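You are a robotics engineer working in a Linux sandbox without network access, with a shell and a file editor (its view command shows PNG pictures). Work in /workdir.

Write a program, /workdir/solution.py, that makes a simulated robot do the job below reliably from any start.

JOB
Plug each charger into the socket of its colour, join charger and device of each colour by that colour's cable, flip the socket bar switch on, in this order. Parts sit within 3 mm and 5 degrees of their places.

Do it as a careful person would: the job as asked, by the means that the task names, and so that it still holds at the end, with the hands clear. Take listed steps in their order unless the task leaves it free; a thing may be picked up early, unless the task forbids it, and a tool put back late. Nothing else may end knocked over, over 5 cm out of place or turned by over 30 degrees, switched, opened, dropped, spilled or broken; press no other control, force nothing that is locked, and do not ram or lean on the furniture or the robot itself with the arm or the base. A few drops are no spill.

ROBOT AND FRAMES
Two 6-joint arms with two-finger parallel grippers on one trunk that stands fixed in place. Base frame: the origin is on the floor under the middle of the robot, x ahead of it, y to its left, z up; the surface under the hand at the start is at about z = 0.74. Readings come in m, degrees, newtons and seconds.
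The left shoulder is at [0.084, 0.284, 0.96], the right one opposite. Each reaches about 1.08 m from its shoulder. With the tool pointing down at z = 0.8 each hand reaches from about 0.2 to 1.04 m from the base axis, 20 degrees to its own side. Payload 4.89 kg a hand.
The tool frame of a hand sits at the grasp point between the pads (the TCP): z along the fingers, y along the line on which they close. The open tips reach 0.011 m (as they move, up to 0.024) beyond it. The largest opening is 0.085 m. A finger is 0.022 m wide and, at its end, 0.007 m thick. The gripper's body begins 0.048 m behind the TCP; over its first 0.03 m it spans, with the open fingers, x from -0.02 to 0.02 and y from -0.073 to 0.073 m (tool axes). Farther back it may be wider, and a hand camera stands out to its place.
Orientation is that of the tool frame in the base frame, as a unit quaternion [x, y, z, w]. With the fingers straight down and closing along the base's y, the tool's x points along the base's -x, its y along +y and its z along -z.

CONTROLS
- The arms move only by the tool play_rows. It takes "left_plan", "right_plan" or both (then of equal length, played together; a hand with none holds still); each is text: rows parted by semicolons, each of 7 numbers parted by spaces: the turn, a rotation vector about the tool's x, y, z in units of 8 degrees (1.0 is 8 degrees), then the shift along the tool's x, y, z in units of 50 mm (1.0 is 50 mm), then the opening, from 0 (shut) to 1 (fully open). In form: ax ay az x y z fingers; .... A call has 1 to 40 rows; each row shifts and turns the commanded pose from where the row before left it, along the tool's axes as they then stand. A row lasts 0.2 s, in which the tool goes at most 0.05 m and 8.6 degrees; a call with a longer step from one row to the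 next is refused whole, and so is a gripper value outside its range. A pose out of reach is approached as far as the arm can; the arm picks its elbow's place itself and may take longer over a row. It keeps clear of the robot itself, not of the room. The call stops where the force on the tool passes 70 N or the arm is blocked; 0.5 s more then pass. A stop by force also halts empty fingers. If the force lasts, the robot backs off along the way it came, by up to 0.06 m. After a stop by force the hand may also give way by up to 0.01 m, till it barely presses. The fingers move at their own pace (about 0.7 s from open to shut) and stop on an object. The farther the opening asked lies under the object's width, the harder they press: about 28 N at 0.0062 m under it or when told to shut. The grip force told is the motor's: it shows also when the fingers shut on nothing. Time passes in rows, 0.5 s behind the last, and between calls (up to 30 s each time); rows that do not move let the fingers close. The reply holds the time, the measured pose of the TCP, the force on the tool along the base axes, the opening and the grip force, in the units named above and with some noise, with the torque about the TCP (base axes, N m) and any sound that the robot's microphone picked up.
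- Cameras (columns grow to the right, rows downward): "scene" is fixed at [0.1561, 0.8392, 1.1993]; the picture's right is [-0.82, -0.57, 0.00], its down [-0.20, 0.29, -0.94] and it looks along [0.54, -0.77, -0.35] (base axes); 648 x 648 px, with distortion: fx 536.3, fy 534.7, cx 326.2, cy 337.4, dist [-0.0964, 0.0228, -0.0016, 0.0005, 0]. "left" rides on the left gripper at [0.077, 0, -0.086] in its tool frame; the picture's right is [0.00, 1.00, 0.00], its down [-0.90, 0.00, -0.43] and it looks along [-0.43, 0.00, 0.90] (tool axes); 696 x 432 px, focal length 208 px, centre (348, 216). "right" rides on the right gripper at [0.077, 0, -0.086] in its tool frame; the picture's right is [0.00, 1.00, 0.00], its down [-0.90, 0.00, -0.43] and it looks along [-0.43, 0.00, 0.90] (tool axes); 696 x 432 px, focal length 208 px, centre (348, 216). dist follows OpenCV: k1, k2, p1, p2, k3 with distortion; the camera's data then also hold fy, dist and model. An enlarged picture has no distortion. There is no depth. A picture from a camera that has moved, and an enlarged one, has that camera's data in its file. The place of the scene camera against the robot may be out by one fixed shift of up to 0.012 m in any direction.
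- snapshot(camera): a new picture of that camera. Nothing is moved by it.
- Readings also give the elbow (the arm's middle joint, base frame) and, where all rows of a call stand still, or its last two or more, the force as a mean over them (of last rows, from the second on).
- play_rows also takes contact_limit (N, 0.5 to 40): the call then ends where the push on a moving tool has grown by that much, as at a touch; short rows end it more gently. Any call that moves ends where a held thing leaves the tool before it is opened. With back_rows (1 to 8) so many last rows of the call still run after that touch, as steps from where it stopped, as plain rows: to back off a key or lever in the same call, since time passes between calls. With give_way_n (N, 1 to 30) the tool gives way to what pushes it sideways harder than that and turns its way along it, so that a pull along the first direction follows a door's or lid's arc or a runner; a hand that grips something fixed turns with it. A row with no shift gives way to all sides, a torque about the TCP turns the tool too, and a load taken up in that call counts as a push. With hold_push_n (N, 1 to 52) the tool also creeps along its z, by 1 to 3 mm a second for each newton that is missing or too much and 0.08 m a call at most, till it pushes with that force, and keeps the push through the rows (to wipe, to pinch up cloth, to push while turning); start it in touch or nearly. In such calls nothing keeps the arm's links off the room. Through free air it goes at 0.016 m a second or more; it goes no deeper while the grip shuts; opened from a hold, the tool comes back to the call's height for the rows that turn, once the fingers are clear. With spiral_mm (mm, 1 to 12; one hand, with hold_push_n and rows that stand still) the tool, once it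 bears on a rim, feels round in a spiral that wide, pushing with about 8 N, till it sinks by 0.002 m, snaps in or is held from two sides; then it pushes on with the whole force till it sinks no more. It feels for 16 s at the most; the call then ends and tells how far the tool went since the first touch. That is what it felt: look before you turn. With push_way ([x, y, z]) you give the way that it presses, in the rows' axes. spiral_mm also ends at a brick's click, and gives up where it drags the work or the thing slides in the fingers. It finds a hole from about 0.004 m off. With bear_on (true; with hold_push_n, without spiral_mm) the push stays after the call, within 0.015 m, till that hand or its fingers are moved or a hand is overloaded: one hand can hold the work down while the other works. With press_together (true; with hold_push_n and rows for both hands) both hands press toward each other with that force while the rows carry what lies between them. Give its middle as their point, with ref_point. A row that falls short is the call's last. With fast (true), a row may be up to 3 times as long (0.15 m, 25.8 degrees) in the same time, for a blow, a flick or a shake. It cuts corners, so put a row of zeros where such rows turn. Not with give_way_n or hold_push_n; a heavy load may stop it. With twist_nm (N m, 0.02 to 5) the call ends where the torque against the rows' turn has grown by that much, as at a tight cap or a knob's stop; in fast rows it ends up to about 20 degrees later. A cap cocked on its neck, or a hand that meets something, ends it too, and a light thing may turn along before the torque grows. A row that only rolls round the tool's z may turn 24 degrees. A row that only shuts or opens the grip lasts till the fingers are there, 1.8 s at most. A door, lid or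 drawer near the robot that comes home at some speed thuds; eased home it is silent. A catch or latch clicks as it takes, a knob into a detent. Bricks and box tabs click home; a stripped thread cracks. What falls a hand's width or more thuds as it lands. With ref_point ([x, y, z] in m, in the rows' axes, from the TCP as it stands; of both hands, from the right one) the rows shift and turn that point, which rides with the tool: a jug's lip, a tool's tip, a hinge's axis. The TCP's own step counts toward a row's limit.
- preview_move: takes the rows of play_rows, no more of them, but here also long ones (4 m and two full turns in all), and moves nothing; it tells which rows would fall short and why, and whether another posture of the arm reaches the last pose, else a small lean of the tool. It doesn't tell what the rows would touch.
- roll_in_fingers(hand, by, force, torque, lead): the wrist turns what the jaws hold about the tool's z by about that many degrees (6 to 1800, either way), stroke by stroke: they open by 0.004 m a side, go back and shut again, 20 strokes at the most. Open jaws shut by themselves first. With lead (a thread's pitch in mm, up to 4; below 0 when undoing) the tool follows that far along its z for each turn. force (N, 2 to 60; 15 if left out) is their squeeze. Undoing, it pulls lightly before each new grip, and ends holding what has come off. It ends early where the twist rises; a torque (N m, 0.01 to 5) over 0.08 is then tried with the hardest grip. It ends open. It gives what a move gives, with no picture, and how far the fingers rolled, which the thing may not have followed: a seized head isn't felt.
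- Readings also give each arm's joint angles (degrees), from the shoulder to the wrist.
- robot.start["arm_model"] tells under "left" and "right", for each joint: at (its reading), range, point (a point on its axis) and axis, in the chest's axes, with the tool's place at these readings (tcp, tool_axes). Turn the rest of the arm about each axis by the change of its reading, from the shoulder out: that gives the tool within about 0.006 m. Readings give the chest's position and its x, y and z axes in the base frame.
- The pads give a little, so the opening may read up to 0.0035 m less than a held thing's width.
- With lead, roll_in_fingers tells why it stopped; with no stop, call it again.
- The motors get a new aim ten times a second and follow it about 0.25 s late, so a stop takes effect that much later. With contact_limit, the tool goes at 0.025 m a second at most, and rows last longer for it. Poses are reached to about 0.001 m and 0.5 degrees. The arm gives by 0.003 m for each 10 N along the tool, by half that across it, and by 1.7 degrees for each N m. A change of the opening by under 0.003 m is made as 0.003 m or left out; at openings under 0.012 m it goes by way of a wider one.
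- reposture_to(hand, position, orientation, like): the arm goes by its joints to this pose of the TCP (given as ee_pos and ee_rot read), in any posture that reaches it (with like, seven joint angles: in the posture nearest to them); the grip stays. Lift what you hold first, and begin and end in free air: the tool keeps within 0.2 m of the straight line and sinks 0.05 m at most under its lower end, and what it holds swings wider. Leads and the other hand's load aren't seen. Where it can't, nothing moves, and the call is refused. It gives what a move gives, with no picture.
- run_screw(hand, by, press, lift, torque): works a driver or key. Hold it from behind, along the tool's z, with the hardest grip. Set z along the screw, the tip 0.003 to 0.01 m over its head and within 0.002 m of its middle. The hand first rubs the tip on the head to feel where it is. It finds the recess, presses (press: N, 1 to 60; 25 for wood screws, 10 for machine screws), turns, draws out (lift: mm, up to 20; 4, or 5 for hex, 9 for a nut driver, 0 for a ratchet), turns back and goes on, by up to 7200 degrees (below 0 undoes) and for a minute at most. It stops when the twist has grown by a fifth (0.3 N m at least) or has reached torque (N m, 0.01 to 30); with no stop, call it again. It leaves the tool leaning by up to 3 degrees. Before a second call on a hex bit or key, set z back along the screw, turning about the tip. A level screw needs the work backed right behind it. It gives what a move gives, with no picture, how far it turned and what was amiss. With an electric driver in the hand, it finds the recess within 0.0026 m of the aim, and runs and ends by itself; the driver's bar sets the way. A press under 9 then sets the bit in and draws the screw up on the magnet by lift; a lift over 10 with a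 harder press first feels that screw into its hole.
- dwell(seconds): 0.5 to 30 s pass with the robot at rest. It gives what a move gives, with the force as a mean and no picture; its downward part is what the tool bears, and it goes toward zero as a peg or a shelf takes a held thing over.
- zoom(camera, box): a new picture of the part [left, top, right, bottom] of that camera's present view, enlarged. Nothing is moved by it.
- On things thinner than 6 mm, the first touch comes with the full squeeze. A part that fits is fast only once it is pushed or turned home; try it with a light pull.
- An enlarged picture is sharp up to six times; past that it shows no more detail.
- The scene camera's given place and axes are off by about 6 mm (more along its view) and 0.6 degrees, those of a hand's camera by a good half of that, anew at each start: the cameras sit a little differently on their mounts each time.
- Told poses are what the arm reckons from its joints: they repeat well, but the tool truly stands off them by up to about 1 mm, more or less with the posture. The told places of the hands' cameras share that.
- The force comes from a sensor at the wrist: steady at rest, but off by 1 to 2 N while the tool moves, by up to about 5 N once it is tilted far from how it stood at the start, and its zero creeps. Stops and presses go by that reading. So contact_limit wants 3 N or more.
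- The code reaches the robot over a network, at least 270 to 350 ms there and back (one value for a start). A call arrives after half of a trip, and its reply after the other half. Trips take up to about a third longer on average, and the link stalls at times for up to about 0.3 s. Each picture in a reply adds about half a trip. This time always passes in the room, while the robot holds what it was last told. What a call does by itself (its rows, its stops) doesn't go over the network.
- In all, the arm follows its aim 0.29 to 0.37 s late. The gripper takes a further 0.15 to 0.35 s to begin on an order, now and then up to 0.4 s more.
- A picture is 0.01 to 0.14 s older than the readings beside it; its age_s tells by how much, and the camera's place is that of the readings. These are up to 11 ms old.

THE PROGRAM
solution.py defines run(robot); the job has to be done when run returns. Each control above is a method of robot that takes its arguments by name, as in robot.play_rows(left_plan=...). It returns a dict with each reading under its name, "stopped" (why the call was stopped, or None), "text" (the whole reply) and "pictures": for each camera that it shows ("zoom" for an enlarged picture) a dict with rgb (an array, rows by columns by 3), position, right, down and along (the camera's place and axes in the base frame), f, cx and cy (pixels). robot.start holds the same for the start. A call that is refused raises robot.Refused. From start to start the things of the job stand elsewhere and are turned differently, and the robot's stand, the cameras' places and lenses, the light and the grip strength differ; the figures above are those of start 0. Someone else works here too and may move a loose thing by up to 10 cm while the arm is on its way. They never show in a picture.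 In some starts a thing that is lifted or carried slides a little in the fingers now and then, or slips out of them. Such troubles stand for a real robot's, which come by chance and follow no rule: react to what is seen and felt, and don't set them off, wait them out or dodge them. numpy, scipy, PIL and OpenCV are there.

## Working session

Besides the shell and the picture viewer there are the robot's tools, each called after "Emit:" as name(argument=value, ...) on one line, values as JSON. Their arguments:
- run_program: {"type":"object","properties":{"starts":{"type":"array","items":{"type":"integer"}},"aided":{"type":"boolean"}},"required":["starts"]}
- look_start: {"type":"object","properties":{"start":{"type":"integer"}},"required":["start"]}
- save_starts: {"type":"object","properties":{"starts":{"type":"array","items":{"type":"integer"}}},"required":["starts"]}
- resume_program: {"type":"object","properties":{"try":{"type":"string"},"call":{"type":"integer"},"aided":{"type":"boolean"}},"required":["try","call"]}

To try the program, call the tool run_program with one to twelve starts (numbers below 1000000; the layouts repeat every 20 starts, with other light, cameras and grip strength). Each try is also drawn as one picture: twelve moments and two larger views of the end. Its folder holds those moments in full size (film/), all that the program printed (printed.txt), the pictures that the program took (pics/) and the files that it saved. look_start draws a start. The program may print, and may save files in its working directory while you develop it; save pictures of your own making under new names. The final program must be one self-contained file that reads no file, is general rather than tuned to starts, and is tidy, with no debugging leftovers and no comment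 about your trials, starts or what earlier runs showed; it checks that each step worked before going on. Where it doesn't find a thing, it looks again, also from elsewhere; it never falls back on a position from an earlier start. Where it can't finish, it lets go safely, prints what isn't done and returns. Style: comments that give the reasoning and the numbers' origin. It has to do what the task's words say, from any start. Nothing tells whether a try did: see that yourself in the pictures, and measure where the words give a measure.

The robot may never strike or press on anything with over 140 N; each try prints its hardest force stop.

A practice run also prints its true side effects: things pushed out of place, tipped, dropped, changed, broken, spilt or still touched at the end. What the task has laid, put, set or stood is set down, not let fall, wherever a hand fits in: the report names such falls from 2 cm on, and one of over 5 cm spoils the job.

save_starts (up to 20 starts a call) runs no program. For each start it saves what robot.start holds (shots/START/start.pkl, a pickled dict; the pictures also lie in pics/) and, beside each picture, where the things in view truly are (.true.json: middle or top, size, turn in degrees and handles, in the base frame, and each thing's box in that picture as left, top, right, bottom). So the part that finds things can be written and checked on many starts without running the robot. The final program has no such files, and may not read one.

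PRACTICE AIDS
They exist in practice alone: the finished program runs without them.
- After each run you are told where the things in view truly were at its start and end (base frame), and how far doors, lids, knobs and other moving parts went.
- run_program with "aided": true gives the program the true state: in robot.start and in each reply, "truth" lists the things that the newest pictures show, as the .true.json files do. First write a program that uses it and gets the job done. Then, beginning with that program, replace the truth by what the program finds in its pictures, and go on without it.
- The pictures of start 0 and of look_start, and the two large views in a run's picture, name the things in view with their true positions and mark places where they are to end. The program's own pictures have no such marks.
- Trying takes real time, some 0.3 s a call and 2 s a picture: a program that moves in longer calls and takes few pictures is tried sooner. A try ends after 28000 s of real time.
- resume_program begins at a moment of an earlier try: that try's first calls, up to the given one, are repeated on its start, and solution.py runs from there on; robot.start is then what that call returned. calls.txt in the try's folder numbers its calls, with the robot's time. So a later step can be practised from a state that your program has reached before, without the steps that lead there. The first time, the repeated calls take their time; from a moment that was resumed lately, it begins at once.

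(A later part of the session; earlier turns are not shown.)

View /workdir/tmp/058_ins.png

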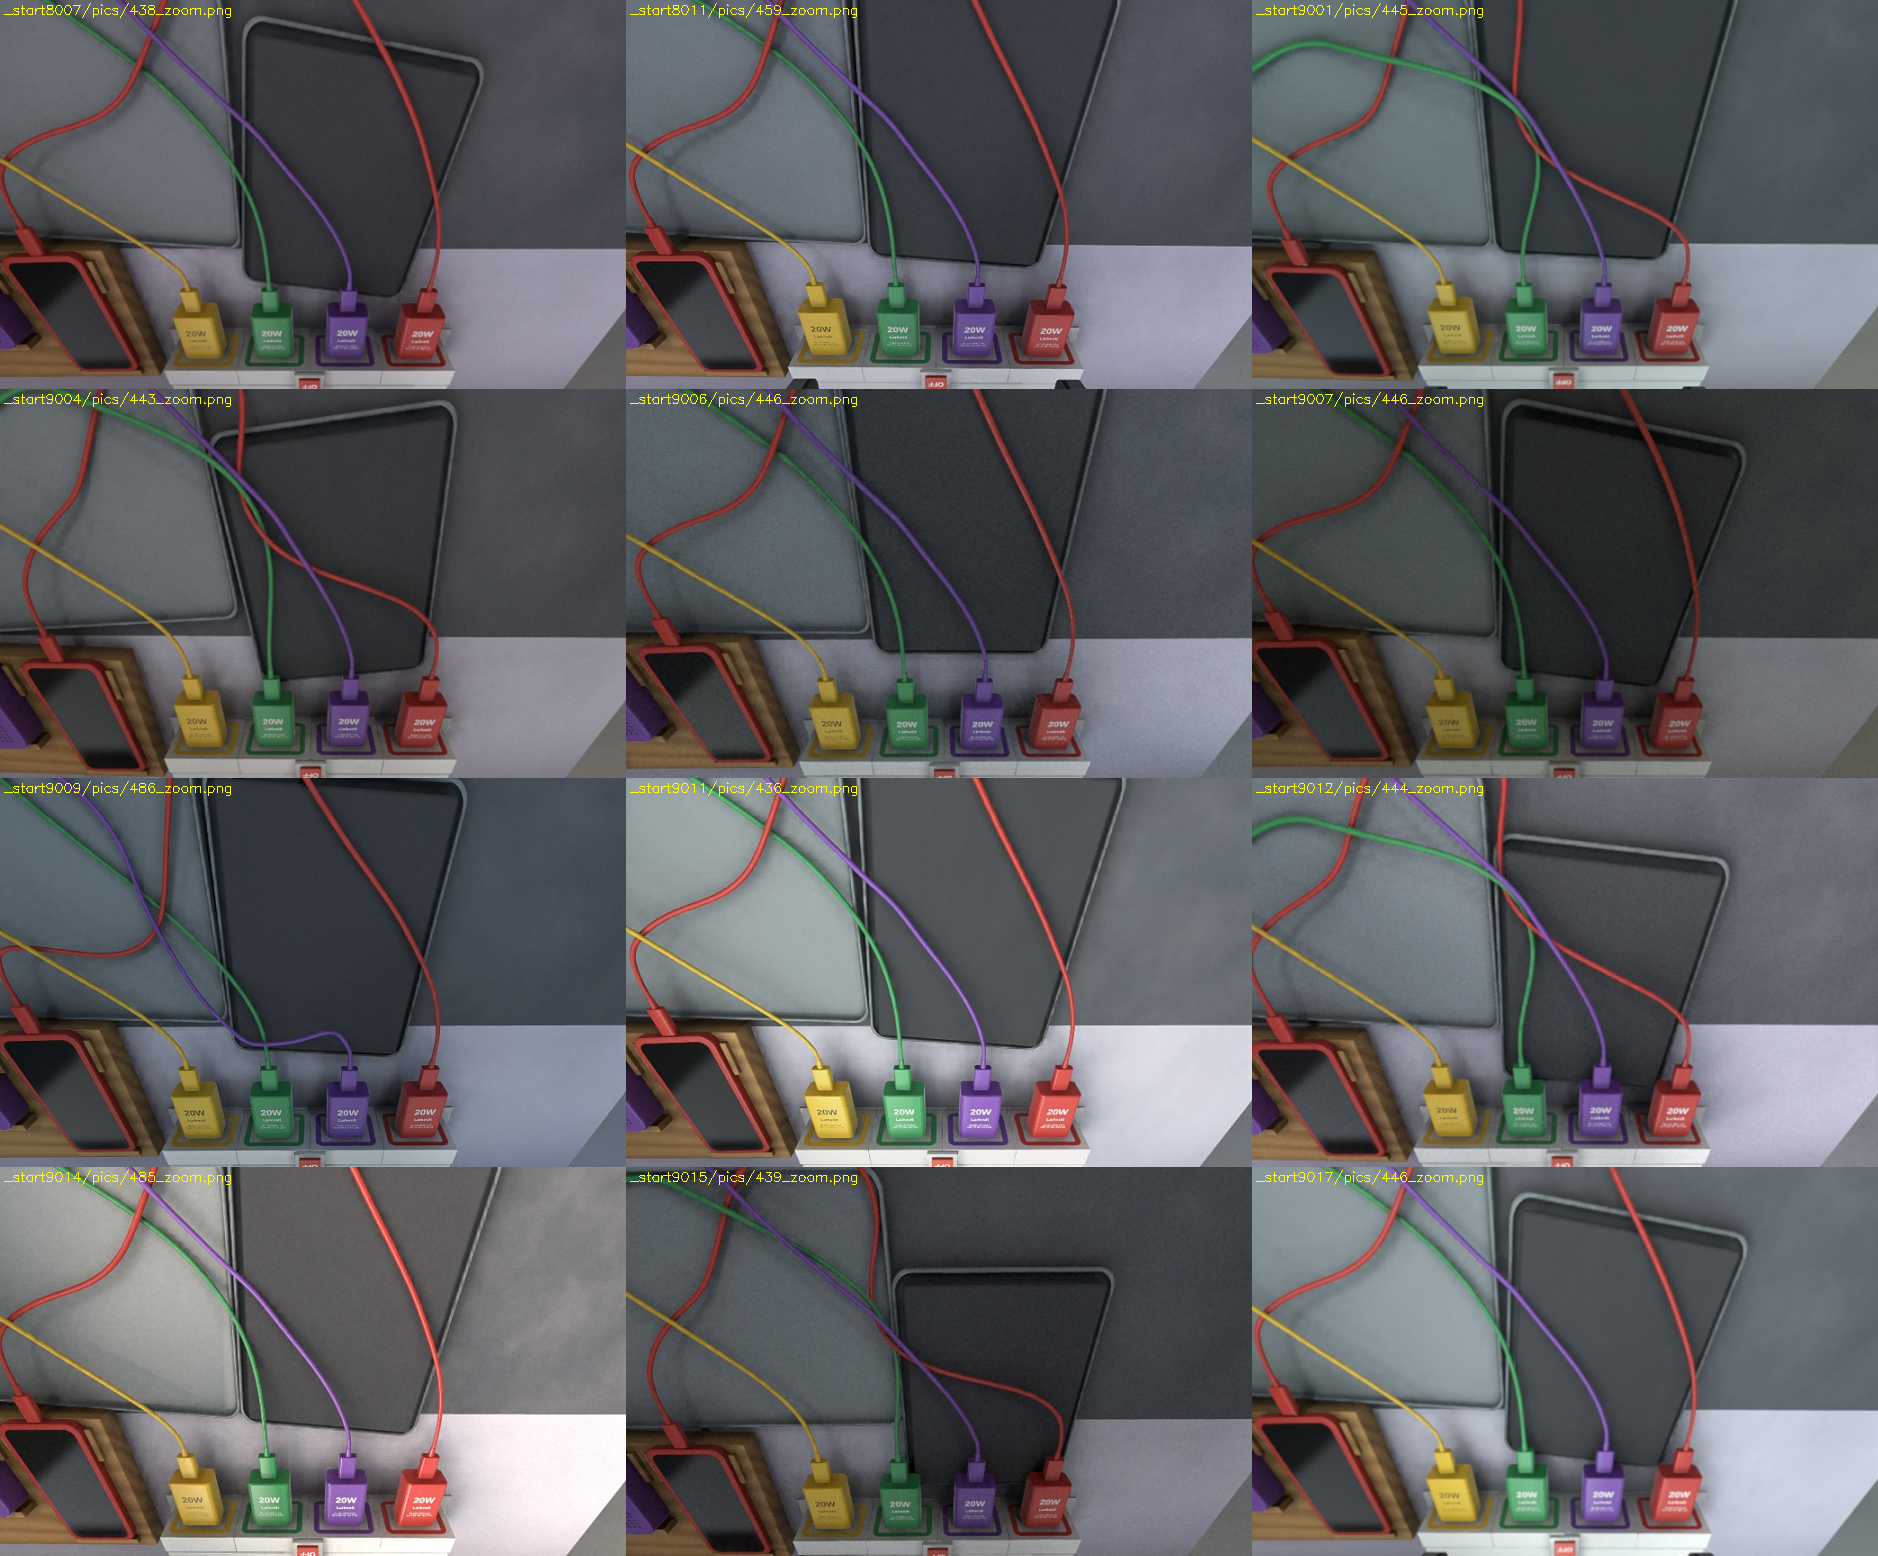

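View /workdir/tmp/058_dev.png

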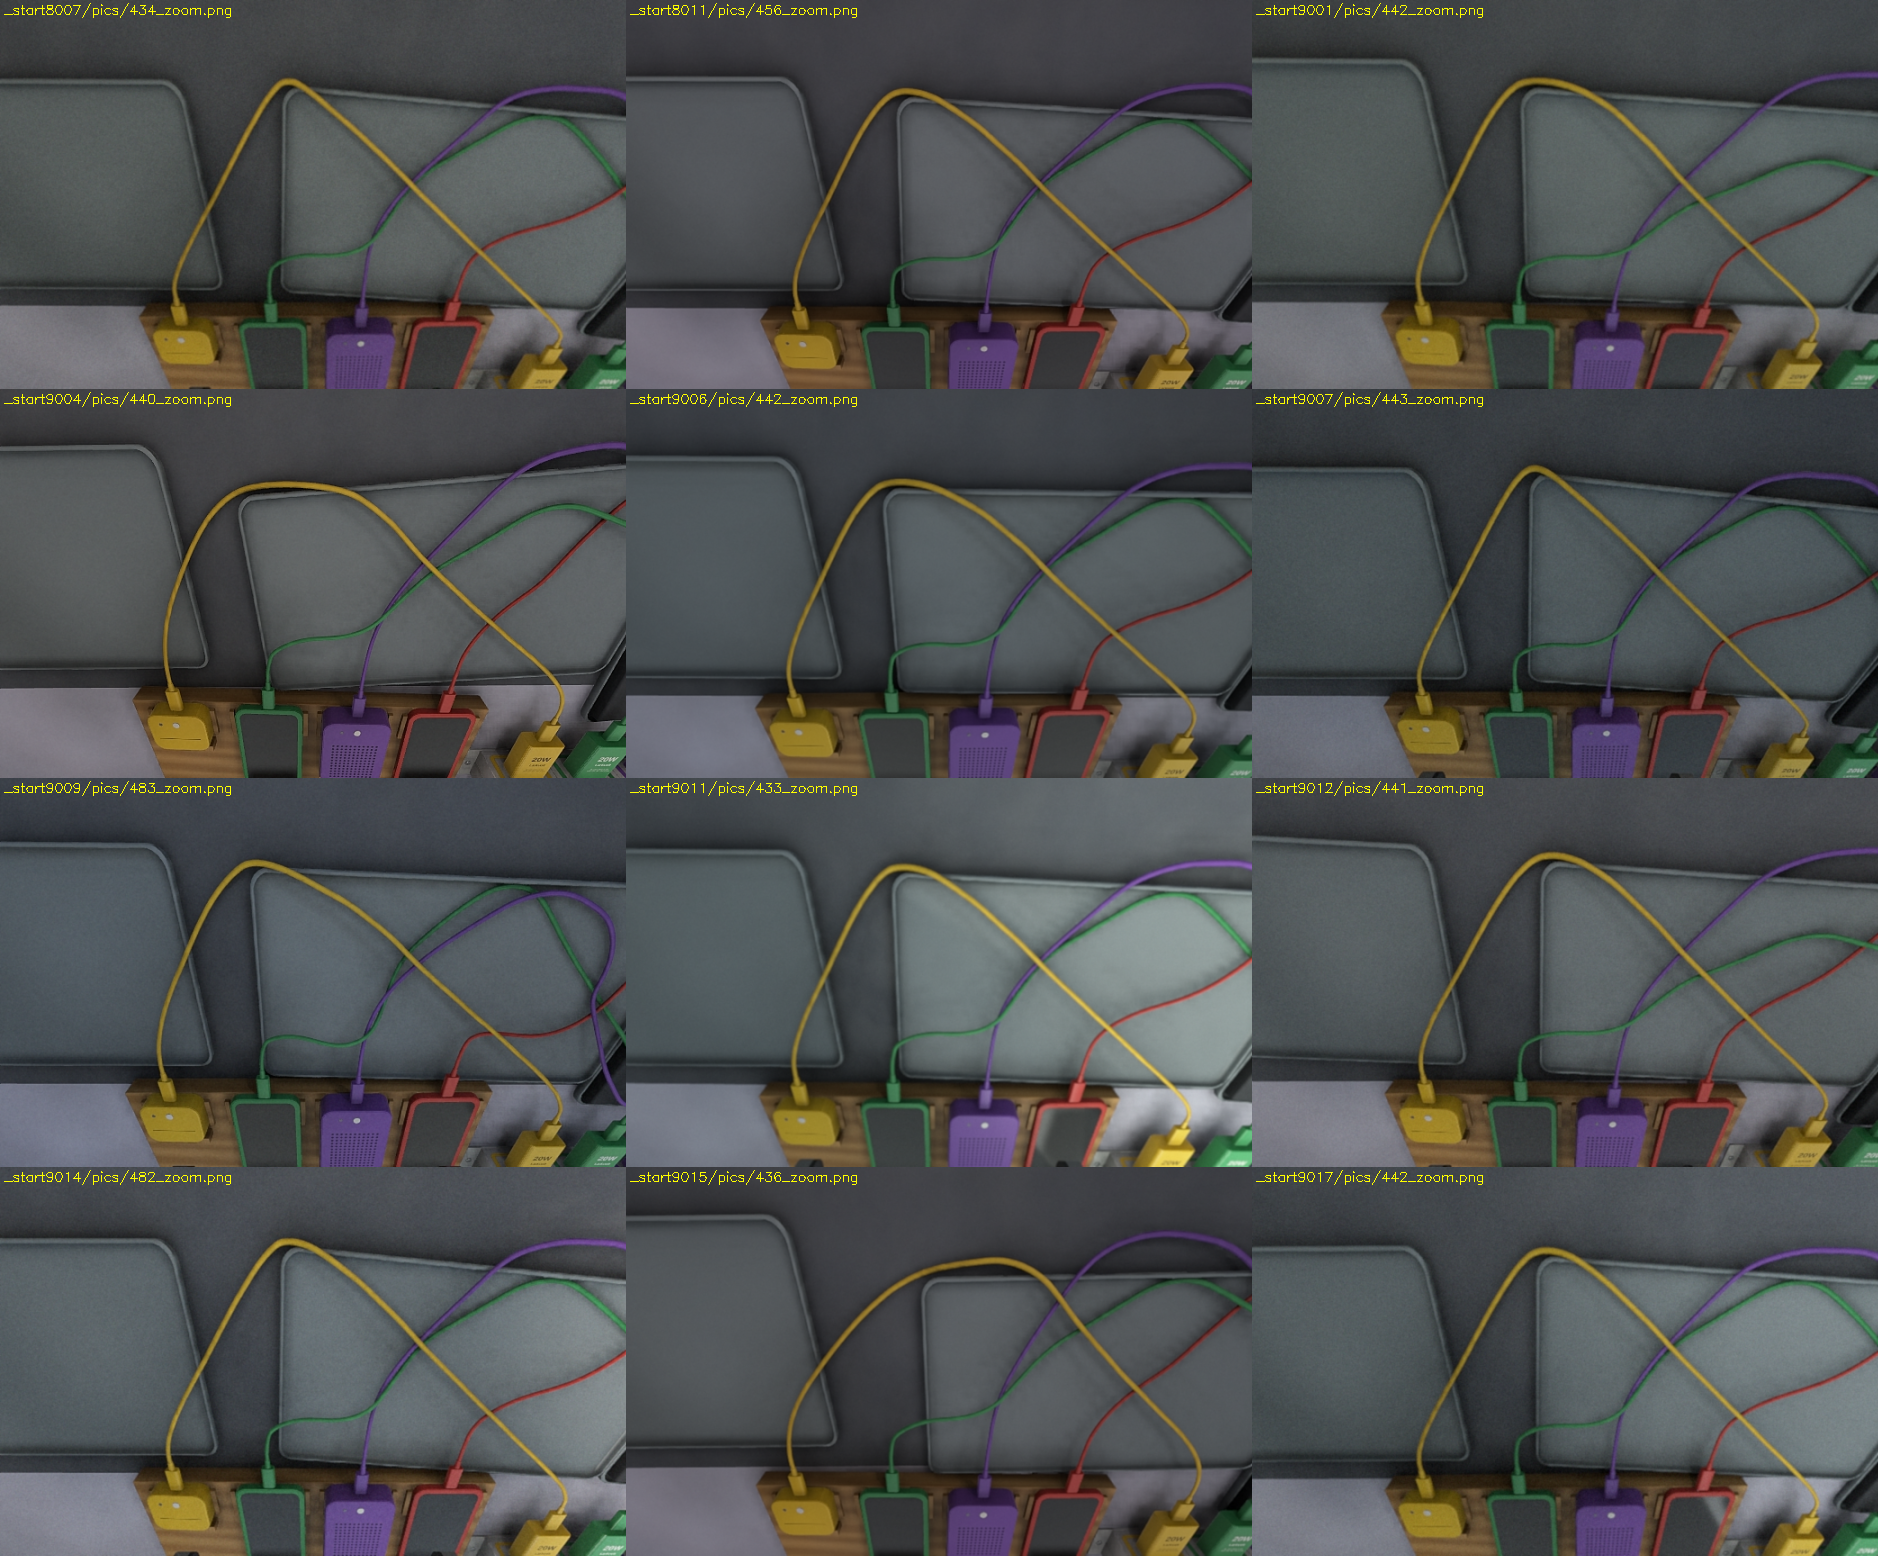

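View /workdir/tmp/058_sw.png

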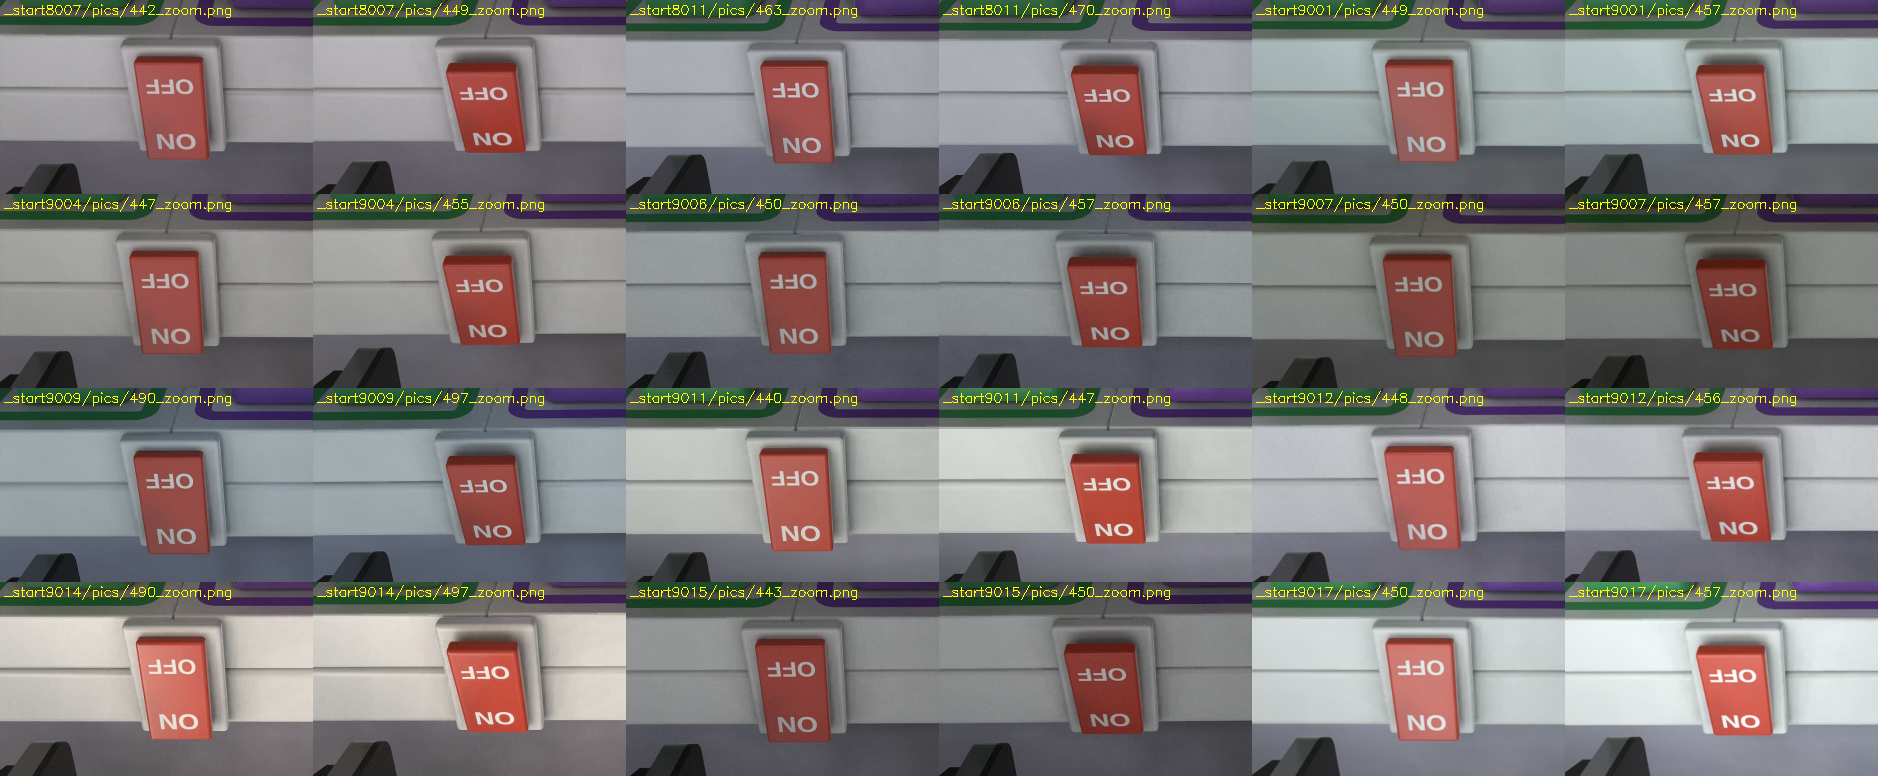

